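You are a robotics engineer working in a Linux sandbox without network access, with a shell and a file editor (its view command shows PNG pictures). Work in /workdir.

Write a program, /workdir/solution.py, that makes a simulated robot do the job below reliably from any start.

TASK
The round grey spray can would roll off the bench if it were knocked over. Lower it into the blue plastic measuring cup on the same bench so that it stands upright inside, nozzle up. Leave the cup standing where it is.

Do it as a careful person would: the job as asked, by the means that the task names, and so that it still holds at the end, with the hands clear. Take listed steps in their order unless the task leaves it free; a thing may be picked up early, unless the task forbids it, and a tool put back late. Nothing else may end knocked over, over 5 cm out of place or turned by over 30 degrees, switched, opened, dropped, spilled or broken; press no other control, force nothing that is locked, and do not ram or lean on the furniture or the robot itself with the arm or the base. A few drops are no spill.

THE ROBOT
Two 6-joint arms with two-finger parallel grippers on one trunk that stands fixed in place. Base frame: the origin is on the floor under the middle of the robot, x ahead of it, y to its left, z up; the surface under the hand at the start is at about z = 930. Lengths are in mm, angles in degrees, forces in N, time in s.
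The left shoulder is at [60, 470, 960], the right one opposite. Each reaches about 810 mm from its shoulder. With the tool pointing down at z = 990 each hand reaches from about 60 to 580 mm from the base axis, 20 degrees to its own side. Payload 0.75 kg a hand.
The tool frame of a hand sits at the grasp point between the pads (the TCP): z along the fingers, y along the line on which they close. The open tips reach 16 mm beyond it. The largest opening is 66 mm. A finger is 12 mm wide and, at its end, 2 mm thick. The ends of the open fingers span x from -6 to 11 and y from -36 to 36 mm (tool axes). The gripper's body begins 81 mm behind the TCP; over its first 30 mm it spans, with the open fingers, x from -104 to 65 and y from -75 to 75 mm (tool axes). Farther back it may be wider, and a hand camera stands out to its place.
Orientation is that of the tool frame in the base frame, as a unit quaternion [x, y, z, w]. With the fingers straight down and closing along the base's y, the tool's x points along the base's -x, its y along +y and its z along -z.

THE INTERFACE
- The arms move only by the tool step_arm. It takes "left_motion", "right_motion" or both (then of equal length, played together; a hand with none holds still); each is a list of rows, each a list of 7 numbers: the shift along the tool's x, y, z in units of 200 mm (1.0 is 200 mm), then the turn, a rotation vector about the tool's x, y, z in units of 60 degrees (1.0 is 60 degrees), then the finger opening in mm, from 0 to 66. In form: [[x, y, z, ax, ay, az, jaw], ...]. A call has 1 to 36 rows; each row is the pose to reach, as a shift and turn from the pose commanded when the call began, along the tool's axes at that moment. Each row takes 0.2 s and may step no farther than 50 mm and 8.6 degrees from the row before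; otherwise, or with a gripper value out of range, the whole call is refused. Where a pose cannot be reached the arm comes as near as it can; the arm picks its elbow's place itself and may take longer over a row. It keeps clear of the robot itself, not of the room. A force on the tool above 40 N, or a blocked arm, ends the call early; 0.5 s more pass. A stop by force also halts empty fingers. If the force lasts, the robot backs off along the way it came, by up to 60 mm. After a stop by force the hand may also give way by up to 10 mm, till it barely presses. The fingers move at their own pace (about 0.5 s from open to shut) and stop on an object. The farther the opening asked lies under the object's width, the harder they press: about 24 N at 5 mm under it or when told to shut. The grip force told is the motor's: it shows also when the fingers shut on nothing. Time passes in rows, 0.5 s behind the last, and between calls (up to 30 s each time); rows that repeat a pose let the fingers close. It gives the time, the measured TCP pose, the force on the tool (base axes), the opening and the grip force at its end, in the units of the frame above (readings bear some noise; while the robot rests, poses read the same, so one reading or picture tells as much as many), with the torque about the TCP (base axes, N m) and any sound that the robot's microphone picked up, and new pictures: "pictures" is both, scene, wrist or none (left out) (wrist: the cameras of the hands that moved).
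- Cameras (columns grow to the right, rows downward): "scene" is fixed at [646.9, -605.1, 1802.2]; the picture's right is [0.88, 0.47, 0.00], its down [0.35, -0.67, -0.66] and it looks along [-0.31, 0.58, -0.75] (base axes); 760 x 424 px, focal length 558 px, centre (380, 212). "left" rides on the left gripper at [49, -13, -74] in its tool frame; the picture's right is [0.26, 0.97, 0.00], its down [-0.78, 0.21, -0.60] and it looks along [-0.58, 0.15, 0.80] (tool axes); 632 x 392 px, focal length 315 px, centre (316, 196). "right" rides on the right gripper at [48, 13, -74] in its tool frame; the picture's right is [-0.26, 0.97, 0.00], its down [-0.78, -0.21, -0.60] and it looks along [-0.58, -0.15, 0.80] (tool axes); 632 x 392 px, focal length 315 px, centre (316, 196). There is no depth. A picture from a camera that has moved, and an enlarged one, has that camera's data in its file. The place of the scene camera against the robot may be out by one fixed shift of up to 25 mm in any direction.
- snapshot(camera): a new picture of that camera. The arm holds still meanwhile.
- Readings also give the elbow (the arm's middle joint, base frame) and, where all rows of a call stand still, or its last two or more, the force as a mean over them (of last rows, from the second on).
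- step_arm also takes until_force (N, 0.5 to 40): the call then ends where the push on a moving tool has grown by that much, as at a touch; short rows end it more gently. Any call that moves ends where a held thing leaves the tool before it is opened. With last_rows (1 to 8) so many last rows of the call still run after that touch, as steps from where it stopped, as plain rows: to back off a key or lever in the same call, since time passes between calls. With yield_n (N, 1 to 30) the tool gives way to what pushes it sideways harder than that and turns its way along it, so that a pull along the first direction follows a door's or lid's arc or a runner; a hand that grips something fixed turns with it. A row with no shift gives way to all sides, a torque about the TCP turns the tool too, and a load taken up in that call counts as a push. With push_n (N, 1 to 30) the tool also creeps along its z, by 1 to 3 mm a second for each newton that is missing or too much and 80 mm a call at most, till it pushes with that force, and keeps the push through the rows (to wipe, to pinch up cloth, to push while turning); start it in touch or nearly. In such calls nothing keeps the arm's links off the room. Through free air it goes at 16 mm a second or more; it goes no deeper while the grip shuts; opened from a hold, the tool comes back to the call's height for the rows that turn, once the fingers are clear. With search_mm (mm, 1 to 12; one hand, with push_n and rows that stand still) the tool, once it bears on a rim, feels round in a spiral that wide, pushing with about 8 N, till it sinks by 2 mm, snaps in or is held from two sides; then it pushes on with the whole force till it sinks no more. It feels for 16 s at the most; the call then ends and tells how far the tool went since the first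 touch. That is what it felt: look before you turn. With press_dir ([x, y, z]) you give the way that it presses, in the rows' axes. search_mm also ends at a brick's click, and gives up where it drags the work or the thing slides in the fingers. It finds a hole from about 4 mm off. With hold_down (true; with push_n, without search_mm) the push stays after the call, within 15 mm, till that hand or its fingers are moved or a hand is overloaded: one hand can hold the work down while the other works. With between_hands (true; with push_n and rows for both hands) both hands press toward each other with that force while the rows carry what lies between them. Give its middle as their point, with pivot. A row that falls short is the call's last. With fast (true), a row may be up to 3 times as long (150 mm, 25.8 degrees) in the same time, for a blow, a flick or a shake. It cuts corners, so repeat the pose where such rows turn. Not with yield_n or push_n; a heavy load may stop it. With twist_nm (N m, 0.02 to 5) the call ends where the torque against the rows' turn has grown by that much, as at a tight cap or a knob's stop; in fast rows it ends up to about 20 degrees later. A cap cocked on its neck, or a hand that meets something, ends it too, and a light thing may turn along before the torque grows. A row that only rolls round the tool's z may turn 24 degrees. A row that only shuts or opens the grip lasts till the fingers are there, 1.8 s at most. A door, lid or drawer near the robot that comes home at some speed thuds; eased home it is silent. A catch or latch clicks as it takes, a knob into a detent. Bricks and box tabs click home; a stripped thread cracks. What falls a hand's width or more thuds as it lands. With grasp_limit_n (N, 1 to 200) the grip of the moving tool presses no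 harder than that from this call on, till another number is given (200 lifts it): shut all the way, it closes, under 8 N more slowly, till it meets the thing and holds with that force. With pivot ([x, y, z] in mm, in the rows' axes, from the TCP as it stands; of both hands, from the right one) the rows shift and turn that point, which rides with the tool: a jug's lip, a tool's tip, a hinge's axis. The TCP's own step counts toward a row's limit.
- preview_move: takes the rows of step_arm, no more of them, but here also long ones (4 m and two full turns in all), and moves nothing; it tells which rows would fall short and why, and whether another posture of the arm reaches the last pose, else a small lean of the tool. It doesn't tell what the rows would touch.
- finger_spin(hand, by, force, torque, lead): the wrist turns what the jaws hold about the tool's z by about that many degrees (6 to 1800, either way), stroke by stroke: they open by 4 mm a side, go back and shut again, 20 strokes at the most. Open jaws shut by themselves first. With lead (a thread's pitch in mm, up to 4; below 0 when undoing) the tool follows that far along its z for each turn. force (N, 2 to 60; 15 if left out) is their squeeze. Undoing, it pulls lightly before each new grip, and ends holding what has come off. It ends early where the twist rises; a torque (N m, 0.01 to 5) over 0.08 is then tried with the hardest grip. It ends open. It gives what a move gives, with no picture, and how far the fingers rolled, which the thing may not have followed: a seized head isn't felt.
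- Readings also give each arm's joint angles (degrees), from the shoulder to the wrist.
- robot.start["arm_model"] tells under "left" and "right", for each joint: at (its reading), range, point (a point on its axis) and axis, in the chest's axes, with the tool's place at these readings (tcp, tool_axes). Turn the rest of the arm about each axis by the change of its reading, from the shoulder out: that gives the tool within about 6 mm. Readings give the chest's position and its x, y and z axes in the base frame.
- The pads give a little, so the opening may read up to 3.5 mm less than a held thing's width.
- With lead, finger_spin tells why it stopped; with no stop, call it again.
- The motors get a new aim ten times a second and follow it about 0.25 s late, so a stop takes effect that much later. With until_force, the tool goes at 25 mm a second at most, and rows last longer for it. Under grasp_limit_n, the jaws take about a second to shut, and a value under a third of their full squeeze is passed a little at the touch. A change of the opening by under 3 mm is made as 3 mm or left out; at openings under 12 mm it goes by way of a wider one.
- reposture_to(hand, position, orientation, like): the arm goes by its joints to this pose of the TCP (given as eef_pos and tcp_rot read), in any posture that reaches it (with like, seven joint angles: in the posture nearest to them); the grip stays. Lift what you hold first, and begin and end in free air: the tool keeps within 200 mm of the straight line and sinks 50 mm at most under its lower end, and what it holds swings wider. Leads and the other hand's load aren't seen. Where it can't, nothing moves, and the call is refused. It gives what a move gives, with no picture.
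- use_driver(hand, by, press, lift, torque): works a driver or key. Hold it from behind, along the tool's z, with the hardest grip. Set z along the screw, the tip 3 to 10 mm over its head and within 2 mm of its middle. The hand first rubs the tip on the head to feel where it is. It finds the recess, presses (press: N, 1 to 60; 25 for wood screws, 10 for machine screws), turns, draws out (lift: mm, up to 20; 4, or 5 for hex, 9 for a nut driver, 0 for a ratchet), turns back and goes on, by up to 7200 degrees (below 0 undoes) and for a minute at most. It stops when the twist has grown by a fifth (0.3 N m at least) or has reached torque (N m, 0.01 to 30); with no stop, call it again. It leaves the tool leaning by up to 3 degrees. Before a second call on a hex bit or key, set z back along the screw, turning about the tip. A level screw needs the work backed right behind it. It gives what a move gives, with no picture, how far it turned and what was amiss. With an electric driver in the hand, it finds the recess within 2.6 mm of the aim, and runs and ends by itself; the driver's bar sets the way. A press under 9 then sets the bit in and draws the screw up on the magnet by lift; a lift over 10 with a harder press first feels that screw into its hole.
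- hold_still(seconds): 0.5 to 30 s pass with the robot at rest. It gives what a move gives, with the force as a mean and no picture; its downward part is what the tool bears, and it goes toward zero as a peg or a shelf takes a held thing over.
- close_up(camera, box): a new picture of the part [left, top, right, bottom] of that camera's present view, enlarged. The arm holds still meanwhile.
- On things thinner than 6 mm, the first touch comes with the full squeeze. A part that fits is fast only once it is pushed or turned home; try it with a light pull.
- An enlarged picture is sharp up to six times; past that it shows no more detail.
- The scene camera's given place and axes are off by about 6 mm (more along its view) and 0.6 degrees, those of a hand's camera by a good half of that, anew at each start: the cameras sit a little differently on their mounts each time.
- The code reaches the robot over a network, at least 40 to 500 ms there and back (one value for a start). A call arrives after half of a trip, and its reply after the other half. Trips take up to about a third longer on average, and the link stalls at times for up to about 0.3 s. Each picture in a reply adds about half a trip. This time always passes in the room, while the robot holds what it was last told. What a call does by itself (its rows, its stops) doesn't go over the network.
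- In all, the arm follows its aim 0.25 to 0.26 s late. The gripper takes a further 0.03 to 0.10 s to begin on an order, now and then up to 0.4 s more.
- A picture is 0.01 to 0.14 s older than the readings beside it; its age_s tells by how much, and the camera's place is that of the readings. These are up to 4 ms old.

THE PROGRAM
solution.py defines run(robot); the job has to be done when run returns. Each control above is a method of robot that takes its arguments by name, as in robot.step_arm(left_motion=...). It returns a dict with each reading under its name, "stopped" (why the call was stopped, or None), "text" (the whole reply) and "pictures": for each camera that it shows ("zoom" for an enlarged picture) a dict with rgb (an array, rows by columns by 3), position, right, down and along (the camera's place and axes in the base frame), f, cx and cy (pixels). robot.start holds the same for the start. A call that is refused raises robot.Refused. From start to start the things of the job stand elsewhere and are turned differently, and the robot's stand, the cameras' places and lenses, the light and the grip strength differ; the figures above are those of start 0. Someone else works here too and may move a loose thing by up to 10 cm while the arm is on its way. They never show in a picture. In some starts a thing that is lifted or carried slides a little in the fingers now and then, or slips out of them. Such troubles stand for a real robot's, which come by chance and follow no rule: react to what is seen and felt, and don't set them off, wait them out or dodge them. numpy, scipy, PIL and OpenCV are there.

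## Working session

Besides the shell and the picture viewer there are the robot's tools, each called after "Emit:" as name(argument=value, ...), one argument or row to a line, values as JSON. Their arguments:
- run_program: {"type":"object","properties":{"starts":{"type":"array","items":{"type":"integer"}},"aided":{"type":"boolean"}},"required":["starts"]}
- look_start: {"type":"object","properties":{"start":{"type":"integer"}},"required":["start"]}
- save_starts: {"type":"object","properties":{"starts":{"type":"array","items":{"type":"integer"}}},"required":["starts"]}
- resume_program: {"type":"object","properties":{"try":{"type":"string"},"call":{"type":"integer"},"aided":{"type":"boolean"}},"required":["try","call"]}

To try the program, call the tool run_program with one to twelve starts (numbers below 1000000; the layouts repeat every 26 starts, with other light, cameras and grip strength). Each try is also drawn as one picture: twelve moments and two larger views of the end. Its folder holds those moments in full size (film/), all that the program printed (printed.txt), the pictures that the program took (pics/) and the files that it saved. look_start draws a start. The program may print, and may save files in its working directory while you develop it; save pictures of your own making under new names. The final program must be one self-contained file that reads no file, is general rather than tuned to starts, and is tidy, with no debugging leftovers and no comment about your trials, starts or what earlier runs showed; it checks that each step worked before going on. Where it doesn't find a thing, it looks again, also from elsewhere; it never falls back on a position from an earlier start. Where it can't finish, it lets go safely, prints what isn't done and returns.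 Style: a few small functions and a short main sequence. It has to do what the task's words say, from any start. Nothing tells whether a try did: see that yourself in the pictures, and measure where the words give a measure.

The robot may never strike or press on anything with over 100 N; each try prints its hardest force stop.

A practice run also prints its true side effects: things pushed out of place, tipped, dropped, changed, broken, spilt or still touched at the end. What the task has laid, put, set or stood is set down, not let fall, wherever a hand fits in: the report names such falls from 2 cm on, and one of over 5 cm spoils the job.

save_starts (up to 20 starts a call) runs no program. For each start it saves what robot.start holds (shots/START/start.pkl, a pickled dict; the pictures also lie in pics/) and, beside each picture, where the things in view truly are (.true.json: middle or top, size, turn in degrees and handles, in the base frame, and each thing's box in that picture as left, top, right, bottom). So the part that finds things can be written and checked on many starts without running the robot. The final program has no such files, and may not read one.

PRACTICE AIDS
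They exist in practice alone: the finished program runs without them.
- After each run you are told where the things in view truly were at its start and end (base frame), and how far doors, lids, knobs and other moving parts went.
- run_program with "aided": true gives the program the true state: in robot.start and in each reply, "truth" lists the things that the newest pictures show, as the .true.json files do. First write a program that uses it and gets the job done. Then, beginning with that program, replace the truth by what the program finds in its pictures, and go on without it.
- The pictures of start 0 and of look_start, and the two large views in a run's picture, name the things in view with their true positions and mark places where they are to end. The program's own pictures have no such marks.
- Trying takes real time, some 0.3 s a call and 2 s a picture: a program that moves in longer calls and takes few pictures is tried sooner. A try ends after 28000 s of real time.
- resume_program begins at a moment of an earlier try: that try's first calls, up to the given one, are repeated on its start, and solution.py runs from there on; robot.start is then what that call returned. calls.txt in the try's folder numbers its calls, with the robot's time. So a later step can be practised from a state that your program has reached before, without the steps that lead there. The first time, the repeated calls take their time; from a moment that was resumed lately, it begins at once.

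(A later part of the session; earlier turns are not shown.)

Emit:
run_program(
  starts=[104,105,106,107,108,109,110,111,112,113,114,115],
)

```text
start 104: the program ran to its end; ended at 144 s after 105 calls; force stops 0; side effects: none; picture: runs/016_start104/film.png
truly, at the start (base frame, mm): brake cleaner can middle [422.0, -142.0, 1027.0], turned 53.0 degrees; mixing cup middle [578.0, 121.0, 985.0], turned 115.0 degrees; spare hub bearing middle [550.0, -382.0, 980.0], slid to 0.0 (shut 0.0, open 16.0); wheel hub middle [550.0, -382.0, 956.0], turned -70.0 degrees
truly, at the end (base frame, mm): brake cleaner can middle [567.0, 118.0, 1031.0], turned 86.0 degrees; mixing cup middle [572.0, 120.0, 985.0], turned 115.0 degrees; spare hub bearing middle [550.0, -382.0, 980.0], slid to 0.0 (shut 0.0, open 16.0); wheel hub middle [550.0, -382.0, 956.0], turned -70.0 degrees
truly, parts that move: spare hub bearing slides from 0 (shut) to 16 (open) mm: 0 at the start, 0 to 0 on the way, 0 at the end
Done: the can stands upright in the cup.

start 105: the program ran to its end; ended at 62 s after 55 calls; force stops 0; side effects: none; picture: runs/016_start105/film.png
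truly, at the start (base frame, mm): brake cleaner can middle [421.0, -41.0, 1027.0], turned 15.0 degrees; mixing cup middle [444.0, 130.0, 985.0], turned 14.0 degrees; spare hub bearing middle [600.0, -430.0, 980.0], slid to 0.0 (shut 0.0, open 16.0); wheel hub middle [600.0, -430.0, 956.0], turned -70.0 degrees
truly, at the end (base frame, mm): brake cleaner can middle [439.0, 124.0, 1031.0], turned 27.0 degrees; mixing cup middle [443.0, 129.0, 985.0], turned 14.0 degrees; spare hub bearing middle [600.0, -430.0, 980.0], slid to 0.0 (shut 0.0, open 16.0); wheel hub middle [600.0, -430.0, 956.0], turned -70.0 degrees
truly, parts that move: spare hub bearing slides from 0 (shut) to 16 (open) mm: 0 at the start, 0 to 0 on the way, 0 at the end
Done: the can stands upright in the cup.

start 106: the program ran to its end; ended at 127 s after 101 calls; force stops 0; side effects: none; picture: runs/016_start106/film.png
truly, at the start (base frame, mm): brake cleaner can middle [584.0, -78.0, 1027.0], turned -85.0 degrees; mixing cup middle [586.0, 103.0, 985.0], turned -12.0 degrees
truly, at the end (base frame, mm): brake cleaner can middle [591.0, 105.0, 1031.0], turned -61.0 degrees; mixing cup middle [586.0, 103.0, 985.0], turned -12.0 degrees
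truly, parts that move: spare hub bearing slides from 0 (shut) to 16 (open) mm: 0 at the start, 0 to 0 on the way, 0 at the end
Done: the can stands upright in the cup.

start 107: the program ran to its end; ended at 71 s after 55 calls; force stops 0; side effects: none; picture: runs/016_start107/film.png
truly, at the start (base frame, mm): brake cleaner can middle [403.0, -84.0, 1027.0], turned -137.0 degrees; mixing cup middle [358.0, 130.0, 985.0], turned -166.0 degrees; spare hub bearing middle [550.0, -344.0, 980.0], slid to 0.0 (shut 0.0, open 16.0); wheel hub middle [550.0, -344.0, 956.0], turned -70.0 degrees
truly, at the end (base frame, mm): brake cleaner can middle [357.0, 132.0, 1031.0], turned -130.0 degrees; mixing cup middle [358.0, 130.0, 985.0], turned -166.0 degrees; spare hub bearing middle [550.0, -344.0, 980.0], slid to 0.0 (shut 0.0, open 16.0); wheel hub middle [550.0, -344.0, 956.0], turned -70.0 degrees
truly, parts that move: spare hub bearing slides from 0 (shut) to 16 (open) mm: 0 at the start, 0 to 0 on the way, 0 at the end
Done: the can stands upright in the cup.

start 108: the program ran to its end; ended at 63 s after 54 calls; force stops 0; side effects: none; picture: runs/016_start108/film.png
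truly, at the start (base frame, mm): brake cleaner can middle [405.0, 51.0, 1027.0], turned 14.0 degrees; mixing cup middle [489.0, 216.0, 985.0], turned 159.0 degrees
truly, at the end (base frame, mm): brake cleaner can middle [496.0, 216.0, 1031.0], turned 33.0 degrees; mixing cup middle [489.0, 216.0, 985.0], turned 159.0 degrees
truly, parts that move: spare hub bearing slides from 0 (shut) to 16 (open) mm: 0 at the start, 0 to 0 on the way, 0 at the end
Done: the can stands upright in the cup.

start 109: the program ran to its end; ended at 113 s after 103 calls; force stops 0; side effects: none; picture: runs/016_start109/film.png
truly, at the start (base frame, mm): brake cleaner can middle [594.0, -49.0, 1027.0], turned 165.0 degrees; mixing cup middle [500.0, 72.0, 985.0], turned 48.0 degrees; spare hub bearing middle [700.0, -441.0, 980.0], slid to 0.0 (shut 0.0, open 16.0)
truly, at the end (base frame, mm): brake cleaner can middle [496.0, 69.0, 1031.0], turned -180.0 degrees; mixing cup middle [500.0, 72.0, 985.0], turned 48.0 degrees
truly, parts that move: spare hub bearing slides from 0 (shut) to 16 (open) mm: 0 at the start, 0 to 0 on the way, 0 at the end
Done: the can stands upright in the cup.

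start 110: the program ran to its end; ended at 81 s after 59 calls; force stops 0; side effects: none; picture: runs/016_start110/film.png
truly, at the start (base frame, mm): brake cleaner can middle [582.0, 3.0, 1027.0], turned 82.0 degrees; mixing cup middle [591.0, 167.0, 985.0], turned 139.0 degrees
truly, at the end (base frame, mm): brake cleaner can middle [595.0, 162.0, 1031.0], turned 94.0 degrees; mixing cup middle [591.0, 167.0, 985.0], turned 139.0 degrees
truly, parts that move: spare hub bearing slides from 0 (shut) to 16 (open) mm: 0 at the start, 0 to 0 on the way, 0 at the end
Done: the can stands upright in the cup.

start 111: the program ran to its end; ended at 129 s after 108 calls; force stops 0; side effects: none; picture: runs/016_start111/film.png
truly, at the start (base frame, mm): brake cleaner can middle [520.0, -64.0, 1027.0], turned -63.0 degrees; mixing cup middle [555.0, 96.0, 985.0], turned 51.0 degrees; spare hub bearing middle [586.0, -300.0, 980.0], slid to 0.0 (shut 0.0, open 16.0); wheel hub middle [586.0, -300.0, 956.0], turned -70.0 degrees
truly, at the end (base frame, mm): brake cleaner can middle [556.0, 99.0, 1031.0], turned -39.0 degrees; mixing cup middle [555.0, 96.0, 985.0], turned 51.0 degrees; spare hub bearing middle [586.0, -300.0, 980.0], slid to 0.0 (shut 0.0, open 16.0); wheel hub middle [586.0, -300.0, 956.0], turned -70.0 degrees
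truly, parts that move: spare hub bearing slides from 0 (shut) to 16 (open) mm: 0 at the start, 0 to 0 on the way, 0 at the end
Done: the can stands upright in the cup.

start 112: the program ran to its end; ended at 65 s after 58 calls; force stops 0; side effects: none; picture: runs/016_start112/film.png
truly, at the start (base frame, mm): brake cleaner can middle [456.0, 61.0, 1027.0], turned -97.0 degrees; mixing cup middle [587.0, 186.0, 985.0], turned 47.0 degrees; spare hub bearing middle [550.0, -326.0, 980.0], slid to 0.0 (shut 0.0, open 16.0); wheel hub middle [550.0, -326.0, 956.0], turned -70.0 degrees
truly, at the end (base frame, mm): brake cleaner can middle [585.0, 189.0, 1031.0], turned -82.0 degrees; mixing cup middle [587.0, 186.0, 985.0], turned 47.0 degrees; spare hub bearing middle [550.0, -326.0, 980.0], slid to 0.0 (shut 0.0, open 16.0); wheel hub middle [550.0, -326.0, 956.0], turned -70.0 degrees
truly, parts that move: spare hub bearing slides from 0 (shut) to 16 (open) mm: 0 at the start, 0 to 0 on the way, 0 at the end
Done: the can stands upright in the cup.

start 113: the program ran to its end; ended at 63 s after 55 calls; force stops 0; side effects: none; picture: runs/016_start113/film.png
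truly, at the start (base frame, mm): brake cleaner can middle [371.0, -123.0, 1027.0], turned 110.0 degrees; mixing cup middle [404.0, 27.0, 985.0], turned -152.0 degrees; spare hub bearing middle [550.0, -408.0, 980.0], slid to 0.0 (shut 0.0, open 16.0); wheel hub middle [550.0, -408.0, 956.0], turned -70.0 degrees
truly, at the end (base frame, mm): brake cleaner can middle [399.0, 27.0, 1031.0], turned 117.0 degrees; mixing cup middle [404.0, 27.0, 985.0], turned -152.0 degrees; spare hub bearing middle [550.0, -408.0, 980.0], slid to 0.0 (shut 0.0, open 16.0); wheel hub middle [550.0, -408.0, 956.0], turned -70.0 degrees
truly, parts that move: spare hub bearing slides from 0 (shut) to 16 (open) mm: 0 at the start, 0 to 0 on the way, 0 at the end
Done: the can stands upright in the cup.

start 114: the program ran to its end; ended at 111 s after 98 calls; force stops 0; side effects: none; picture: runs/016_start114/film.png
truly, at the start (base frame, mm): brake cleaner can middle [448.0, -33.0, 1027.0], turned 70.0 degrees; mixing cup middle [366.0, 97.0, 985.0], turned 157.0 degrees; spare hub bearing middle [484.0, -350.0, 980.0], slid to 0.0 (shut 0.0, open 16.0); wheel hub middle [484.0, -350.0, 956.0], turned -70.0 degrees
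truly, at the end (base frame, mm): brake cleaner can middle [368.0, 100.0, 1031.0], turned 84.0 degrees; mixing cup middle [366.0, 97.0, 985.0], turned 157.0 degrees; spare hub bearing middle [484.0, -350.0, 980.0], slid to 0.0 (shut 0.0, open 16.0); wheel hub middle [484.0, -350.0, 956.0], turned -70.0 degrees
truly, parts that move: spare hub bearing slides from 0 (shut) to 16 (open) mm: 0 at the start, 0 to 0 on the way, 0 at the end
Done: the can stands upright in the cup.

start 115: the program ran to its end; ended at 74 s after 59 calls; force stops 0; side effects: none; picture: runs/016_start115/film.png
truly, at the start (base frame, mm): brake cleaner can middle [476.0, -45.0, 1027.0], turned 90.0 degrees; mixing cup middle [411.0, 197.0, 985.0], turned -99.0 degrees; wheel hub middle [550.0, -269.0, 956.0], turned -70.0 degrees
truly, at the end (base frame, mm): brake cleaner can middle [412.0, 199.0, 1031.0], turned 105.0 degrees; mixing cup middle [411.0, 197.0, 985.0], turned -99.0 degrees; spare hub bearing middle [550.0, -269.0, 980.0], slid to 0.0 (shut 0.0, open 16.0); wheel hub middle [550.0, -269.0, 956.0], turned -70.0 degrees
truly, parts that move: spare hub bearing slides from 0 (shut) to 16 (open) mm: 0 at the start, 0 to 0 on the way, 0 at the end
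Done: the can stands upright in the cup.
```

```bash
cd /workdir && ls runs | tail -15 && ls runs/016_start104 && cat solution.py | sed -n 1,420p
```

```text
015_start95
015_start97
015_start98
016_start104
016_start105
016_start106
016_start107
016_start108
016_start109
016_start110
016_start111
016_start112
016_start113
016_start114
016_start115
calls.txt
film
film.png
pics
printed.txt
solution.py
"""Stand the spray can upright in the measuring cup.

The scene camera finds both things roughly. One hand, rolled so that its camera looks down past
the fingers, then takes the can by its body from the side and lowers it into the cup by sight.
Lengths are in mm, angles in degrees.
"""
from collections import namedtuple

import cv2
import numpy as np
from scipy.ndimage import gaussian_filter1d
from scipy.spatial.transform import Rotation

UP = np.array([0.0, 0.0, 1.0])
BENCH_Z = 930.0
CAN_RADIUS, CAN_BODY, CAN_DOME = 32.8, 154.0, 30.2
CUP_RADIUS, CUP_BORE, CUP_FOOT, CUP_HEIGHT, CUP_FLOOR = 48.0, 44.75, 43.0, 110.0, 4.0

# Corners of one finger in tool axes, y counted from half the opening:
# root of the upper edge, upper tip, lower tip, root of the lower edge.
FINGER = np.array([[21.0, 25.0, -43.5], [9.9, 0.1, 12.6], [-0.2, 0.0, 12.0], [-24.3, 6.7, -54.0]])
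FINGERTIPS = np.array([4.8, 0.0, 12.3])     # midway between the tips, in tool axes
JAW_OPEN = 66.0
HAND_LENGTH = 200.0                         # wrist to TCP
EASY_REACH, FULL_REACH = 525.0, 575.0       # shoulder to wrist; farther out, joint friction reads as a blow
SAG = 45.0                                  # how far the loaded hand trails its command in a lift
GRIP_HEIGHT, GRIP_DEPTH = 125.0, 13.0       # fingertips above the can's foot, and past its axis
SAFE_SLIDE = 22.0                           # of the can in the fingers, before it is taken anew
CARRY_HEIGHT = CUP_HEIGHT + 38              # of the can's foot above the bench
HOVER_Z = BENCH_Z + 295
RELAY_COST, SWAP_COST = 90.0, 80.0          # of passing the can to the other arm; of changing arms before
ATTEMPTS = 10
WORK_CENTRE = np.array([500.0, 0.0, BENCH_Z])

Stance = namedtuple("Stance", "pitch swerve")   # the hand's tilt, and its turn out of the arm's plane
Plan = namedtuple("Plan", "cost arm stance spot")   # spot: where the other arm is to take over, or None
Shape = namedtuple("Shape", "name curves maps points")   # points: how many ought to be in view
Fit = namedtuple("Fit", "foot axis score")


def unit(v):
    v = np.asarray(v, float)
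    return v / np.maximum(np.linalg.norm(v, axis=-1, keepdims=True), 1e-9)


def level(v):
    return np.asarray(v, float) * [1, 1, 0]


def length(v):
    return float(np.linalg.norm(v))


def angle(a, b):
    return float(np.degrees(np.arctan2(length(np.cross(a, b)), a @ b)))


def turn_between(a, b):
    """The shortest turn that takes the direction a to b."""
    return Rotation.from_rotvec(unit(np.cross(a, b)) * angle(a, b), degrees=True).as_matrix()


def grid(*ranges):
    return np.stack(np.meshgrid(*ranges, indexing="ij"), -1).reshape(-1, len(ranges))


def ramp(x, low, high):
    return np.clip((x - low) / (high - low), 0, 1)


# ---------------------------------------------------------------- outlines of round things
# Each curve gives points, outward normals and visibility in the thing's own axes,
# for an eye that is `far` from its axis (along x) and `high` above its foot.

def flanks(far, high, bottom, top, count):
    radius, z = np.tile(np.linspace(bottom, top, count).T, 2)
    slope = (bottom[0] - top[0]) / (top[1] - bottom[1])
    cos = np.clip((radius - slope * (high - z)) / far, -1, 1)
    sin = np.repeat([1, -1], count) * np.sqrt(1 - cos ** 2)
    points = np.stack([radius * cos, radius * sin, z + 0 * cos], -1)
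    return points, np.stack([cos, sin, slope + 0 * cos], -1), abs(cos) < 1


def ring(far, high, radius, z, count, front_only=False):
    around = np.linspace(0, 2 * np.pi, count, endpoint=False) + 0 * far
    cos, sin = np.cos(around), np.sin(around)
    points = np.stack([radius * cos, radius * sin, z + 0 * cos], -1)
    normals = np.stack([cos * (high - z), sin * (high - z), radius - far * cos], -1)
    return points, normals, (far * cos > radius) | (not front_only)


def dome(far, high, radius, z, height, count):
    size, across = np.array([radius, radius, height]), np.array([0.0, 1.0, 0.0])
    eye = np.stack([far, 0 * far, high - z], -1) / size
    near = np.minimum(1 / np.linalg.norm(eye, axis=-1, keepdims=True), 1)
    around = np.linspace(0, 2 * np.pi, count, endpoint=False)[:, None]
    spoke = np.cos(around) * across + np.sin(around) * np.cross(unit(eye), across)
    ball = near * unit(eye) + np.sqrt(1 - near ** 2) * spoke
    return ball * size + z * UP, ball / size, (ball[..., 2] > 0) & (abs(ball[..., 1]) > 0.3)


def can_curves(far, high):
    return (flanks(far, high, (CAN_RADIUS, 5), (CAN_RADIUS, CAN_BODY - 5), 22),
            ring(far, high, CAN_RADIUS, 0, 36, front_only=True),
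            dome(far, high, CAN_RADIUS, CAN_BODY, CAN_DOME, 32))


def held_can_curves(far, high):
    return (flanks(far, high, (CAN_RADIUS, 5), (CAN_RADIUS, CAN_BODY - 5), 16),
            ring(far, high, CAN_RADIUS, 0, 48, front_only=True),
            dome(far, high, CAN_RADIUS, CAN_BODY, CAN_DOME, 80))


def can_top_curves(far, high):
    return (flanks(far, high, (CAN_RADIUS, CUP_HEIGHT), (CAN_RADIUS, CAN_BODY - 5), 10),
            dome(far, high, CAN_RADIUS, CAN_BODY, CAN_DOME, 80))


def cup_curves(far, high):
    return (ring(far, high, CUP_BORE, CUP_HEIGHT, 56),
            flanks(far, high, (CUP_FOOT, 4), (CUP_RADIUS, CUP_HEIGHT - 4), 10),
            ring(far, high, CUP_FOOT, 0, 20, front_only=True))


def rim_curves(far, high):
    return (ring(far, high, CUP_BORE, CUP_HEIGHT, 120),)


# Each pair of maps: one that rises outward over the thing's edge, and how well a pixel's colour suits it.

def can_maps(red, green, blue):
    return (blue - red) / 3, ramp(red, 25, 60) * ramp(red / (blue + 1), 0.3, 0.5) * ramp(blue - red, -50, -25)


def shaded_can_maps(red, green, blue):
    return 100 * (blue - red) / (blue + red + 30), ramp(red, 15, 40) * ramp(red / (blue + 1), 0.25, 0.45)


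def cup_maps(red, green, blue):
    return 100 * np.log(green + blue / 4 + 20), ramp(blue - red, 10, 30) * ramp(red / (blue + 1), 0.7, 0.5)


CAN = Shape("can", can_curves, can_maps, 55)
NEAR_CAN = Shape("can", can_curves, shaded_can_maps, 30)
HELD_CAN = Shape("can", held_can_curves, shaded_can_maps, 70)
CAN_TOP = Shape("can", can_top_curves, can_maps, 30)
CUP = Shape("cup", cup_curves, cup_maps, 55)
RIM = Shape("cup", rim_curves, cup_maps, 30)


# ---------------------------------------------------------------- seeing

def sample(image, pixels):
    pixels = (pixels - 0.5).astype(np.float32)
    return cv2.remap(image, pixels[..., 0], pixels[..., 1], cv2.INTER_LINEAR,
                     borderMode=cv2.BORDER_REPLICATE).reshape(pixels.shape[:-1])


class View:
    """A picture with its camera; `free` marks the pixels that no finger or border spoils."""

    def __init__(self, picture):
        self.colours = cv2.split(np.asarray(picture["rgb"], np.float32))
        self.eye = np.array(picture["position"], float)
        self.axes = np.array([picture["right"], picture["down"], picture["along"]], float)
        self.focal, self.centre = picture["f"], np.array([picture["cx"], picture["cy"]])
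        self.free = np.zeros_like(self.colours[0])
        self.free[3:-3, 3:-3] = 1

    def project(self, points):
        local = (points - self.eye) @ self.axes.T
        scale = self.focal / np.maximum(local[..., 2], 1)
        return local[..., :2] * scale[..., None] + self.centre, scale

    def outline(self, shape, foot, axis):
        """Outline points and normals in space and in the picture, pixels per mm, and visibility."""
        foot = np.asarray(foot, float)[..., None, :]
        high = (self.eye - foot) @ axis
        out = self.eye - foot - high[..., None] * axis
        points, normals, seen = zip(*shape.curves(np.linalg.norm(out, axis=-1) + 1e-6, high))
        frame = np.concatenate([unit(out), np.cross(axis, unit(out)), axis + 0 * out], -2)
        points, normals = np.concatenate(points, -2) @ frame, unit(np.concatenate(normals, -2)) @ frame
        pixels, scale = self.project(points + foot)
        across = normals @ self.axes[:2].T
        seen = np.concatenate(seen, -1) & (sample(self.free, pixels) > 0.99)
        return points, normals, pixels, unit(across), scale / (np.linalg.norm(across, axis=-1) + 1e-6), seen

    def hide(self, shape, fit):
        """Mask a thing that stands in front of what is sought."""
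        hull = cv2.convexHull(np.int32(np.clip(self.outline(shape, fit.foot, fit.axis)[2], -4000, 4000)))
        cv2.fillPoly(self.free, [hull], 0)
        cv2.polylines(self.free, [hull], True, 0, 6)


def find_edges(contrast, colour, pixels, across, reach):
    """For each outline pixel, how far outward the best rising edge lies, and its weight."""
    steps = np.arange(-reach - 2, reach + 2.1, 0.5)
    line = pixels[:, None] + steps[:, None] * across[:, None]
    along = (across[:, ::-1] * [1, -1])[:, None]
    profile = np.mean([sample(contrast, line + k * along) for k in (-2, -1, 0, 1, 2)], 0)
    rise = np.maximum(2 * gaussian_filter1d(profile, 1.5, axis=1, order=1), 0)
    peak = (rise >= np.roll(rise, 1, 1)) & (rise >= np.roll(rise, -1, 1)) & (abs(steps) <= reach)
    peak = peak * sample(colour, line - 2.5 * across[:, None])
    best = np.clip((peak * rise / (rise + 15) * np.exp(-0.5 * (steps / reach) ** 2)).argmax(1), 1, len(steps) - 2)
    rows = np.arange(len(best))
    before, top, after = (rise[rows, best + k] for k in (-1, 0, 1))
    offset = steps[best] + np.clip(0.25 * (before - after) / (before - 2 * top + after - 1e-6), -0.5, 0.5)
    return offset, peak[rows, best] * ramp(top, 2, 8)


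def refine(view, shape, maps, foot, axis, spread, lean, reach):
    """Draw the outline onto the edges; `spread` and `lean` tell how far off the guess may be."""
    guess, pose = np.r_[foot, axis], np.r_[foot, axis]
    stiffness = np.r_[np.broadcast_to(spread, 3), [np.radians(lean)] * 3] ** -2.0
    for span in np.r_[np.geomspace(reach, 2, 8), 2]:
        points, normals, pixels, across, scale, seen = view.outline(shape, pose[:3], pose[3:])
        offset, weight = find_edges(*maps, pixels, across, span)
        tilt = normals * (points @ pose[3:])[:, None] - points * (normals @ pose[3:])[:, None]
        slope, step = scale[:, None] * np.c_[normals, tilt], np.zeros(6)
        for width in span * np.array([1, 0.5, 0.3, 0.3]):
            trust = seen * weight / (1 + ((offset - slope @ step) / width) ** 2) ** 2
            step = np.linalg.solve((slope.T * trust) @ slope + np.diag(stiffness),
                                   slope.T @ (trust * offset) + stiffness * (guess - pose))
        pose = np.r_[pose[:3] + step[:3], unit(pose[3:] + step[3:])]
    hits = seen * weight * (abs(offset - slope @ step) < np.maximum(1, 0.4 * scale))
    return Fit(pose[:3], pose[3:], hits.sum() / max(seen.sum(), shape.points))


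def search(view, shape, feet, step, axis=UP, spread=15.0, lean=1.0):
    """The best fit of the shape, starting from the likeliest of `feet`, which lie `step` apart."""
    maps = shape.maps(*view.colours)
    gap = float(np.clip(0.8 * step * view.focal / length(feet.mean(0) + 80 * UP - view.eye), 1.5, 8))
    contrast, colour = (cv2.GaussianBlur(m, (0, 0), 0.4 * gap) for m in maps)
    scores = []
    for batch in np.array_split(feet, 1 + len(feet) // 2000):
        _, _, pixels, across, _, seen = view.outline(shape, batch, axis)
        inside, outside = pixels - gap * across, pixels + gap * across
        match = np.tanh((sample(contrast, outside) - sample(contrast, inside)) / 30) * sample(colour, inside)
        scores.append((match * seen).sum(1) / np.maximum(seen.sum(1), shape.points + 10))
    scores, fits = np.concatenate(scores), []
    for _ in range(6):
        foot = feet[scores.argmax()]
        scores[np.linalg.norm(feet - foot, axis=1) < 2.5 * step] = -1
        for reach in (1.5 * gap, 4 * gap):
            fit = refine(view, shape, maps, foot, axis, spread, lean, reach)
            strayed = length((fit.foot - foot) / (np.asarray(spread) + step)) ** 2 + (angle(fit.axis, axis) / (lean + 1)) ** 2
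            fits.append(fit._replace(score=fit.score - 0.02 * strayed))
    return max(fits, key=lambda fit: fit.score)


def locate(view, shape, near, radius, step=5.0, **options):
    """The best fit of the shape standing within about `radius` of `near`."""
    span = np.arange(-radius, radius + 1, step)
    return search(view, shape, near + grid(span, span, [0]), step, **options)


# ---------------------------------------------------------------- the arm

def fingers(opening):
    """Corners of both fingers in tool axes."""
    return [(FINGER + [0, opening / 2, 0]) * [1, side, 1] for side in (1, -1)]


def finger_edges(opening):
    """Points on the fingers' outlines and the outlines' directions there, in tool axes."""
    points, directions = [], []
    for side, corners in zip((1, -1), fingers(opening)):
        for k, shares in enumerate(((0.55, 0.92, 8), (0.25, 0.75, 5), (0.05, 0.6, 12))):
            edge = corners[k + 1] - corners[k]
            points += [corners[k] + share * edge for share in np.linspace(*shares)]
            directions += [side * edge] * shares[2]
    return np.array(points), np.array(directions)


class Trouble(Exception):
    """A step did not work out."""


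class Arm:
    """One arm: its readings, the pose it was last told, and what its camera has shown to be amiss."""

    def __init__(self, robot, hand):
        self.robot, self.hand, self.reply = robot, hand, robot.start
        self.side = 1 if hand == "left" else -1
        self.shoulder = np.add(robot.start["arm_model"][hand]["point"][1], robot.start["chest position"])
        self.skew = np.eye(3)       # true tool axes in the tool axes as they read
        self.mount = np.zeros(3)    # true minus given place of the camera, in tool axes
        self.aim, self.aim_rot, self.jaw = self.pos, self.read_rot, JAW_OPEN
        self.stance = None          # None while parked
        self.held = None            # the can in tool axes, while it is held

    def read(self, name):
        return self.reply[f"{self.hand}_{name}"]

    @property
    def pos(self):
        return np.array(self.read("eef_pos"), float)

    @property
    def read_rot(self):
        return Rotation.from_quat(self.read("tcp_rot")).as_matrix()

    @property
    def rot(self):
        return self.read_rot @ self.skew

    @property
    def holding(self):
        return self.held is not None and self.read("gripper_width") > 50

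    def look(self):
        """A new view from the hand's camera, with its errors taken out and the fingers masked."""
        view = View(self.robot.snapshot(camera=self.hand)["pictures"][self.hand])
        view.eye = self.pos + self.rot @ (self.read_rot.T @ (view.eye - self.pos) + self.mount)
        view.axes = view.axes @ self.read_rot @ self.rot.T
        for corners in fingers(self.read("gripper_width")):
            upper, tip_a, tip_b, lower = view.project(self.pos + corners @ self.rot.T)[0]
            wedge = np.int32([tip_a + 2000 * unit(upper - tip_a), tip_a, tip_b, tip_b + 2000 * unit(lower - tip_b)])
            cv2.fillPoly(view.free, [wedge], 0)
            cv2.polylines(view.free, [wedge], False, 0, 10)
        return view

    def calibrate(self):
        """Find where the camera sits on its mount from where it sees the open fingers."""
        view = self.look()
        points, directions = (v @ self.rot.T for v in finger_edges(self.read("gripper_width")))
        points += self.pos
        normals = unit(np.cross(points - view.eye, directions))
        across, blue = unit(normals @ view.axes[:2].T), view.colours[2]
        shifts = grid(np.arange(-12, 13), np.arange(-12, 13), np.arange(-16, 17, 2)) @ view.axes
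        pixels = view.project(points - shifts[:, None])[0]
        shift = shifts[np.tanh((sample(blue, pixels + 3 * across) - sample(blue, pixels - 3 * across)) / 80).sum(1).argmax()]
        for reach in (5, 3, 2, 2):
            pixels, scale = view.project(points - shift)
            offset, weight = find_edges(blue / 4, np.ones_like(blue), pixels, across, reach)
            weight = weight / (1 + (2 * offset / reach) ** 2)
            shift = shift - np.linalg.lstsq((weight * scale)[:, None] * normals, weight * offset, rcond=None)[0]
        if weight.mean() > 0.5:
            self.mount = self.mount + self.rot.T @ shift

    def send(self, pos, rot, step=20.0, hold=0):
        """Ease the commanded pose along a straight line; go on more slowly where a stretched arm stalls."""
        for pace in (step, step / 2, step / 3):
            shift = self.aim_rot.T @ (pos - self.aim)
            turn = Rotation.from_matrix(self.aim_rot.T @ rot).as_rotvec(degrees=True)
            count = int(np.clip(np.ceil(1.5 * max(length(shift) / pace, length(turn) / 6)), 1, 36 - hold))
            shares = np.minimum(np.arange(1, count + hold + 1) / count, 1)
            shares = shares ** 2 * (3 - 2 * shares)
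            rows = [np.r_[share * shift / 200, share * turn / 60, self.jaw].tolist() for share in shares]
            self.reply = self.robot.step_arm(**{f"{self.hand}_motion": rows})
            if not self.reply["stopped"]:
                self.aim, self.aim_rot = pos, rot
                return
            self.aim, self.aim_rot = self.pos, self.read_rot
            if "force" not in self.reply["stopped"] or self.stretch(self.pos, self.rot) < EASY_REACH - 20:
                break
        raise Trouble(f"the {self.hand} arm {self.reply['stopped']}")

    def move(self, pos, rot, step=20.0, hold=0):
        self.send(pos, rot @ self.skew.T, step, hold)

    def nudge(self, pos, rot, step=8.0):
        """Go by what the readings lack, which takes out the sag of the soft joints."""
        self.send(pos + np.clip(self.aim - self.pos, -SAG - 20, SAG + 20), rot @ self.rot.T @ self.aim_rot, step)

    def swing(self, pos, rot, like):
        """Go to a far pose by the joints, in the posture nearest to `like`."""
        rot = rot @ self.skew.T
        self.reply = self.robot.reposture_to(hand=self.hand, position=pos.tolist(), like=like,
                                             orientation=Rotation.from_matrix(rot).as_quat().tolist())
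        self.aim, self.aim_rot = pos, rot

    def grip(self, jaw):
        self.jaw = jaw
        self.send(self.aim, self.aim_rot, hold=2)

    def facing(self, place, stance=None):
        """Tool axes for a side grasp at `place`: fingers closing level, the camera on top."""
        way, stance = place - self.shoulder, stance or self.stance
        yaw, pitch = np.arctan2(way[1], way[0]) + np.radians(stance.swerve) * self.side, np.radians(stance.pitch)
        along = np.array([np.cos(yaw) * np.cos(pitch), np.sin(yaw) * np.cos(pitch), -np.sin(pitch)])
        top = unit(UP - along * along[2])
        return np.c_[top, np.cross(along, top), along]

    def stretch(self, pos, rot):
        """How far the wrist is from the shoulder at this tool pose."""
        return length(pos - HAND_LENGTH * rot @ self.skew[2] - self.shoulder)

    def drawn_in(self, pos, rot, reach=EASY_REACH):
        """`pos`, moved level toward the shoulder till the arm stretches no farther than `reach`."""
        wrist = pos - HAND_LENGTH * rot @ self.skew[2] - self.shoulder
        excess = length(level(wrist)) - np.sqrt(max(reach ** 2 - wrist[2] ** 2, 0))
        return pos - max(excess, 0) * unit(level(wrist))

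    def plumb(self, fit):
        """Take a standing thing's axis as the true vertical; gives its foot after that correction."""
        turn = turn_between(fit.axis, UP)
        self.skew = self.read_rot.T @ turn @ self.rot
        return self.pos + turn @ (fit.foot - self.pos)


# ---------------------------------------------------------------- planning

def heading(rot):
    return unit(level(rot[:, 2]))


def distance_to_line(point, start, end):
    way = level(end - start)
    return length(level(point - start) - way * np.clip((point - start) @ way / (way @ way + 1e-6), 0, 1))


def shortfall(margin, wanted):
    """A cost that grows as a margin shrinks below what is wanted; endless where none is left."""
    return np.inf if margin < 0 else max(wanted - margin, 0)


def reach_cost(arm, stance, place, lift):
    """The cost of holding the can's foot `lift` above `place`."""
    stretch = arm.stretch(place + (GRIP_HEIGHT + lift) * UP, arm.facing(place, stance))
```

```bash
cd /workdir && sed -n 420,840p solution.py
```

```text
    stretch = arm.stretch(place + (GRIP_HEIGHT + lift) * UP, arm.facing(place, stance))
    return 0.3 * shortfall(FULL_REACH - stretch, FULL_REACH - EASY_REACH) ** 2


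def grasp_cost(arm, stance, can, cup):
    """The cost of taking or leaving the can at its place, with the gripper's body clear of the cup."""
    back = -heading(arm.facing(can, stance))
    room = distance_to_line(cup, can + 70 * back, can + 220 * back) - CUP_RADIUS - 40
    return reach_cost(arm, stance, can, 40) + 3 * shortfall(room, 30)


def passing_cost(cup, start, end):
    """The cost of carrying the can past the cup below its rim."""
    return 3 * shortfall(distance_to_line(cup, start, end) - CUP_FOOT - CAN_RADIUS, 30)


def stances():
    for pitch in (23, 20, 17, 14, 11):
        for swerve in (16, -16, 30, -30, 45, -45):
            yield Stance(pitch, swerve), (23 - pitch) ** 2 + abs(swerve - 3) - 13


def cheapest(plans):
    return min(plans, key=lambda plan: plan.cost)


def direct_plan(arm, can, cup):
    plans = []
    for stance, cost in stances():
        top = arm.drawn_in(can + (GRIP_HEIGHT + CUP_HEIGHT + 15) * UP, arm.facing(can, stance))
        cost += grasp_cost(arm, stance, can, cup) + passing_cost(cup, can, top)
        plans.append(Plan(cost + reach_cost(arm, stance, cup, CARRY_HEIGHT), arm, stance, None))
    return cheapest(plans)


def clutter(view, can, spot):
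    """The share of the way from `can` to `spot`, and round it, that doesn't look like bare bench."""
    patch = grid(np.linspace(-80, 80, 7), np.linspace(-80, 80, 7), [0])
    pixels = view.project(np.linspace(can, spot, 3)[1:, None] + patch)[0]
    red, _, blue = (sample(colour, pixels) for colour in view.colours)
    return float(np.mean((blue - red < 40) * sample(view.free, pixels)))


def relay_plan(arm, other, can, cup, view):
    """Where no arm reaches both things with ease, one of them stands the can where the other can take it."""
    first = cheapest(Plan(cost + grasp_cost(arm, stance, can, cup), arm, stance, None) for stance, cost in stances())
    plans = [first._replace(cost=np.inf, spot=can)]
    for spot in can + grid(np.arange(-300, 301, 30), np.arange(-300, 301, 30), [0]):
        cost = RELAY_COST + first.cost + 0.1 * length(spot - can) + passing_cost(cup, can, spot)
        cost += grasp_cost(arm, first.stance, spot, cup) + reach_cost(other, Stance(23, 16), spot, 70)
        if cost < np.inf and length(spot - can) > 40:
            cost += 1000 * shortfall(0.2 - clutter(view, can, spot), 0.2)
            plans.append(first._replace(cost=cost, spot=spot))
    plans = sorted(plans, key=lambda plan: plan.cost)[:40]
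    return cheapest(plan._replace(cost=plan.cost + direct_plan(other, plan.spot, cup).cost) for plan in plans)


def make_plan(arms, can, cup, view):
    """The cheapest way to move the can; an arm that is already at work is preferred."""
    plans = [direct_plan(arm, can, cup) for arm in arms]
    if cheapest(plans).cost > RELAY_COST:
        plans += [relay_plan(arm, other, can, cup, view) for arm, other in (arms, arms[::-1])]
    plan = cheapest(plan._replace(cost=plan.cost + SWAP_COST * (plan.arm.stance is None)) for plan in plans)
    if plan.cost == np.inf:
        raise Trouble("the can or the cup is out of reach")
    return plan


# ---------------------------------------------------------------- looking

def scene_view(robot):
    return View(robot.snapshot(camera="scene")["pictures"]["scene"])


def hover(arm, place, stance):
    """Go, clear above everything, to where the hand's camera sees `place` between the fingers."""
    rot = arm.facing(place, stance)
    pos = arm.drawn_in(level(place) + HOVER_Z * UP - 115 * heading(rot), rot, EASY_REACH + 15)
    if arm.stance is None and arm.aim[2] < HOVER_Z - 20:
        arm.send(level(arm.aim) + HOVER_Z * UP, arm.aim_rot, step=40)
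    roll = float(np.sign(stance.swerve))
    if arm.stance is None or np.sign(arm.stance.swerve) != roll:
        arm.swing(arm.drawn_in(pos, rot, 460), rot, like=[60, 0, 0, 90, -50 * roll, 45, -120 * roll])
    arm.stance = stance
    arm.move(pos, rot, step=40, hold=1)


def park(arm):
    if arm.stance is not None:
        start = arm.robot.start
        rot = Rotation.from_quat(start[f"{arm.hand}_tcp_rot"]).as_matrix()
        arm.swing(level(start[f"{arm.hand}_eef_pos"]) + HOVER_Z * UP, rot @ arm.skew, start[f"{arm.hand}_joint angles"])
        arm.stance = None


def seated(view, cup):
    """Whether the view shows the can upright on the floor of the cup, whose fit is given."""
    floor = cup.foot + CUP_FLOOR * cup.axis
    can = locate(view, CAN_TOP, floor, 12, step=3, axis=cup.axis, spread=(6, 6, 2), lean=1)
    return can.score > 0.45 and length(can.foot - floor) < 16


def overviews(robot, arms):
    """Views of the bench, each with how far it may be tilted: the fixed camera's, then the hands'."""
    yield scene_view(robot), 0.5
    for arm in arms:
        for offset in ([0, 0, 0], [-150, -60 * arm.side, 0], [100, 200 * arm.side, 0]):
            hover(arm, WORK_CENTRE + offset - 120 * unit(level(WORK_CENTRE + offset - arm.shoulder)), Stance(23, 16))
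            yield arm.look(), 4
        yield scene_view(robot), 0.5
        park(arm)


def survey(robot, arms):
    """Rough places of the can and the cup; None once the can stands in the cup."""
    found = {}
    for view, lean in overviews(robot, arms):
        for shape, least in ((CUP, 0.33), (CAN, 0.48)):
            fit = locate(view, shape, WORK_CENTRE, 380, spread=(20, 20, 3), lean=lean)
            if fit.score > least:
                found.setdefault(shape, level(fit.foot) + BENCH_Z * UP)
                if shape is CUP and seated(view, fit):
                    return None
        if len(found) == 2 and length(found[CAN] - found[CUP]) > CUP_RADIUS:
            return found[CAN], found[CUP]
    raise Trouble("the can and the cup are not both to be seen standing on the bench")


def inspect(arm, shape, place, stance):
    """Look at a standing thing from close by; gives its foot as this arm sees it."""
    for _ in range(3):
        hover(arm, place, stance)
        arm.calibrate()
        fit = locate(arm.look(), shape, place, 150, lean=4)
        if fit.score < 0.4:
            break
        seen = arm.plumb(fit)
        if length(level(seen - place)) < 45:
            return seen
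        place = seen
    raise Trouble(f"the {shape.name} is not where it was seen")


def slide(arm):
    """How far the held can has slid down in the fingers."""
    return -arm.held.foot @ arm.held.axis - GRIP_HEIGHT


def watch(arm):
    """See how the can sits in the fingers now; gives it, and the view with it masked."""
    if not arm.holding:
        raise Trouble("the can has slipped out of the fingers")
    view = arm.look()
    can = Fit(arm.pos + arm.rot @ arm.held.foot, arm.rot @ arm.held.axis, 0.0)
    feet = can.foot + (slide(arm) - np.arange(-4, 70, 2))[:, None] * can.axis
    seen = search(view, HELD_CAN, feet, 3, can.axis, spread=(6, 6, 2), lean=3)
    kept = refine(view, HELD_CAN, HELD_CAN.maps(*view.colours), can.foot, can.axis, spread=1, lean=0.5, reach=2)
    seen = seen if seen.score > kept.score + 0.1 else kept
    if seen.score > 0.3:
        can = seen
        arm.held = Fit(arm.rot.T @ (can.foot - arm.pos), arm.rot.T @ can.axis, can.score)
    view.hide(HELD_CAN, can)
    return can, view


# ---------------------------------------------------------------- handling the can

def steer(arm, can, rot, short, high):
    """Bring the open fingertips `short` of the can's axis and `high` over the grip, centred by sight.

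    Gives the can's foot as it is then seen.
    """
    height, slack = GRIP_HEIGHT + high, 1 + (short / 15) ** 2
    for _ in range(4):
        goal = can + height * UP - short * heading(rot) - rot @ FINGERTIPS
        if short > 40:
            arm.move(goal, rot, step=25)
        else:
            arm.nudge(goal, rot, step=6)
        fit = locate(arm.look(), NEAR_CAN, can, 18, step=3, spread=(10, 10, 3), lean=2)
        if fit.score < 0.33 or length(fit.foot - can) > 25:
            raise Trouble("the can has moved")
        foot = arm.plumb(fit) if short > 20 else fit.foot + height * (fit.axis - UP)
        can = foot if short > 40 else level(foot) + can[2] * UP
        miss = can + height * UP - arm.pos - arm.rot @ FINGERTIPS
        if abs(miss[2]) < 5 + slack and (short < 0 or abs(miss @ rot[:, 1]) < slack):
            break
    return can


def take(arm, can):
    """Slip the fingers round the can and shut them; gives its foot.

    The can is as wide as they open, so they pass it slanting downward: rubbing then doesn't tip it.
    """
    rot = arm.facing(can)
    for short, high in ((75, 70), (52, 32), (36, 22), (22, 22)):
        can = steer(arm, can, rot, short, high)
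    for _ in range(3):
        for short, high in ((13, 22), (6, 22), (-3, 15), (-GRIP_DEPTH, 0)):
            can = steer(arm, can, rot, short, high)
        depth = (arm.pos + arm.rot @ FINGERTIPS - can) @ heading(rot)
        if depth > GRIP_DEPTH / 2:
            break
    if depth < 0:
        steer(arm, can, rot, 13, 22)
        raise Trouble("the fingers did not get round the can")
    arm.grip(0.0)
    if arm.read("gripper_width") < 58:
        raise Trouble("the fingers did not close on the can")
    arm.held = Fit(arm.rot.T @ (can - arm.pos), arm.rot.T @ UP, 1.0)
    return can


def holding_pose(arm, foot):
    """The tool pose that has the held can upright with its foot at `foot`."""
    rot = arm.facing(foot)
    rot = turn_between(rot @ arm.held.axis, UP) @ rot
    return foot - rot @ arm.held.foot, rot


def carry(arm, foot, step=15.0):
    arm.nudge(*holding_pose(arm, foot), step=step)
    return watch(arm)


def above(arm, place, height):
    """Where the can's foot is held `height` over `place`: nearer, if the arm would have to stretch."""
    pos, rot = holding_pose(arm, place + height * UP)
    return place + height * UP + arm.drawn_in(pos, rot) - pos


def lift(arm, can, height):
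    """Raise the can by `height`; a grip that slides on the way is not trusted any further."""
    top = above(arm, can, height)
    arm.move(*holding_pose(arm, can + (top - can) * 15 / height + SAG * UP), step=15)
    if top[2] - watch(arm)[0].foot[2] > 10 and slide(arm) < SAFE_SLIDE:
        arm.nudge(*holding_pose(arm, top), step=13)
    can = watch(arm)[0]
    if slide(arm) >= SAFE_SLIDE:
        raise Trouble("the can is sliding out of the fingers")
    return can


def travel(arm, can, goal, lowest):
    """Carry the can's foot to `goal` in stages, raising it first whenever it hangs below `lowest`."""
    for _ in range(12):
        way = level(goal - can.foot)
        stride = 0 if can.foot[2] < lowest else length(way) / np.ceil(length(way) / 110 + 1e-6)
        can, view = carry(arm, level(can.foot) + stride * unit(way) + goal[2] * UP, step=20)
        if stride > length(way) - 1:
            return can, view
    raise Trouble("the can could not be carried high enough")


def refind_cup(arm, view, cup):
    """Look for a cup that is no longer under the can, past the can and through the fixed camera."""
    fits = (locate(view, CUP, cup, 140, spread=(15, 15, 2)),
            locate(scene_view(arm.robot), CUP, cup, 160, spread=(20, 20, 3), lean=0.5))
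    best = max(fits, key=lambda fit: fit.score)
    if best.score < 0.25:
        raise Trouble("the cup is not where it was seen")
    return level(best.foot) + cup[2] * UP


def see_rim(view, cup, radius):
    rim = locate(view, RIM, cup, radius, step=2, spread=(10, 10, 2), lean=0.3)
    return level(rim.foot) + cup[2] * UP if rim.score > 0.42 else None


def bring_over(arm, can, cup):
    """Carry the can to above the cup, following the cup if it has been moved; gives the cup's foot."""
    for _ in range(3):
        if arm.stretch(*holding_pose(arm, cup + CUP_HEIGHT * UP)) > FULL_REACH:
            break
        can, view = travel(arm, can, cup + CARRY_HEIGHT * UP, cup[2] + CUP_HEIGHT + 22)
        seen = see_rim(view, cup, 50)
        if seen is not None:
            return seen
        cup = refind_cup(arm, view, cup)
    raise Trouble("the can could not be brought over the cup")


def centre_over(arm, cup):
    """Bring the can's foot down to the rim, centring it by sight at each step; gives the cup's foot."""
    for gap, tolerance in ((28, 8), (17, 5), (8, 3.5)):
        for _ in range(5):
            can, view = carry(arm, cup + (CUP_HEIGHT + gap) * UP, step=10)
            cup = see_rim(view, cup, 24)
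            if cup is None:
                raise Trouble("the cup's rim is out of sight")
            if length(level(can.foot - cup)) < tolerance:
                break
        if length(level(can.foot - cup)) > tolerance + 4:
            raise Trouble("the can could not be centred over the cup")
    return cup


def lower(arm, foot):
    """Lower the can toward `foot` till the hand no longer follows, then take the push off it.

    Gives how far above `foot` the can has come to stand.
    """
    pos, rot = holding_pose(arm, foot)
    reach = max(arm.stretch(arm.pos, arm.rot), arm.stretch(pos + 20 * UP, rot))
    for _ in range(30):
        height, aimed = arm.pos[2], arm.aim[2]
        if height > pos[2] + 30:
            arm.nudge(arm.drawn_in(level(pos) + max(height - 22, pos[2] + 20) * UP, rot, reach), rot, step=10)
        else:
            arm.move(level(pos) + min(aimed - 6, pos[2] - 2) * UP, rot, step=6)
        if arm.pos[2] - arm.aim[2] > 11 and height - arm.pos[2] < 0.35 * (aimed - arm.aim[2]):
            arm.send(level(arm.aim) + (arm.pos[2] - 1) * UP, arm.aim_rot, step=6)
            return arm.pos[2] - pos[2]
        if arm.pos[2] < pos[2] - 30:
            break
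    raise Trouble("the can found nothing to stand on")


def let_go(arm):
    arm.grip(JAW_OPEN)
    arm.held = None


def set_down(arm, foot):
    if lower(arm, foot) > 25:
        raise Trouble("the can met something on its way down")
    let_go(arm)


def rise(arm):
    """Take the open fingers up and off whatever stands between them."""
    if arm.stance is not None and arm.pos[2] < HOVER_Z - 50:
        place = level(arm.pos) + BENCH_Z * UP
        arm.send(level(arm.aim) + max(BENCH_Z + 225, arm.pos[2] + 15) * UP, arm.aim_rot, step=12)
        hover(arm, place, arm.stance)


def withdraw(arm):
    """Leave the can standing, if it is still held, and take the hand out of the way."""
    for _ in range(3):
        try:
            if arm.holding:
                lower(arm, level(watch(arm)[0].foot) + BENCH_Z * UP)
            if arm.jaw < JAW_OPEN:
                let_go(arm)
            rise(arm)
            park(arm)
            return
        except (Trouble, arm.robot.Refused) as trouble:
            print(trouble)


def hand_over(arm, home, spot):
    """Carry the can low over the bench and stand it at `spot`."""
    travel(arm, lift(arm, home, 25), spot + 25 * UP, home[2] + 8)
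    set_down(arm, spot)


def insert(arm, home, cup):
    """Stand the can in the cup or, failing that, back where it was; gives the cup's foot."""
    try:
        cup = centre_over(arm, bring_over(arm, lift(arm, home, CARRY_HEIGHT), cup))
        set_down(arm, cup + CUP_FLOOR * UP)
        return cup
    except Trouble:
        if arm.holding:
            can, top = watch(arm)[0], above(arm, home, CARRY_HEIGHT)
            if distance_to_line(can.foot, home, top) > 25:
                travel(arm, can, top, home[2] + CUP_HEIGHT + 22)
            set_down(arm, home)
        raise


def prepare(robot, arms, can, cup):
    """Plan, and look closely at both things with the chosen arm, till the plan holds for what it sees."""
    view = scene_view(robot)
    view.hide(CAN, Fit(can, UP, 1.0))
    plan = make_plan(arms, can, cup, view)
    for _ in range(3):
        arm, stance = plan.arm, plan.stance
        park(arms[1 - arms.index(arm)])
        cup = inspect(arm, CUP, cup, stance)
        can = inspect(arm, CAN, can, stance)
        plan = make_plan(arms, can, cup, view)
        if plan.arm is arm:
            return plan, can if plan.stance == stance else inspect(arm, CAN, can, plan.stance), cup
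    raise Trouble("neither arm reaches the can and the cup")


def transfer(plan, can, cup):
    """Move the can once, into the cup or to the other arm; True if it is then seen in the cup."""
    arm = plan.arm
    home = take(arm, can)
    if plan.spot is not None:
        hand_over(arm, home, level(plan.spot) + home[2] * UP)
        return False
    cup = insert(arm, home, level(cup) + home[2] * UP)
    rise(arm)
    view = arm.look()
    fit = locate(view, CUP, cup, 30, lean=2)
    return fit.score > 0.22 and seated(view, fit)


def run(robot):
    arms = [Arm(robot, "left"), Arm(robot, "right")]
    for _ in range(ATTEMPTS):
        done = False
        try:
            places = survey(robot, arms)
            done = places is None or transfer(*prepare(robot, arms, *places))
        except (Trouble, robot.Refused) as trouble:
            print(trouble)
        for arm in arms:
            withdraw(arm)
        if done:
            print("Done: the can stands upright in the cup.")
            return
    print("Not done: the can does not stand in the cup.")
```

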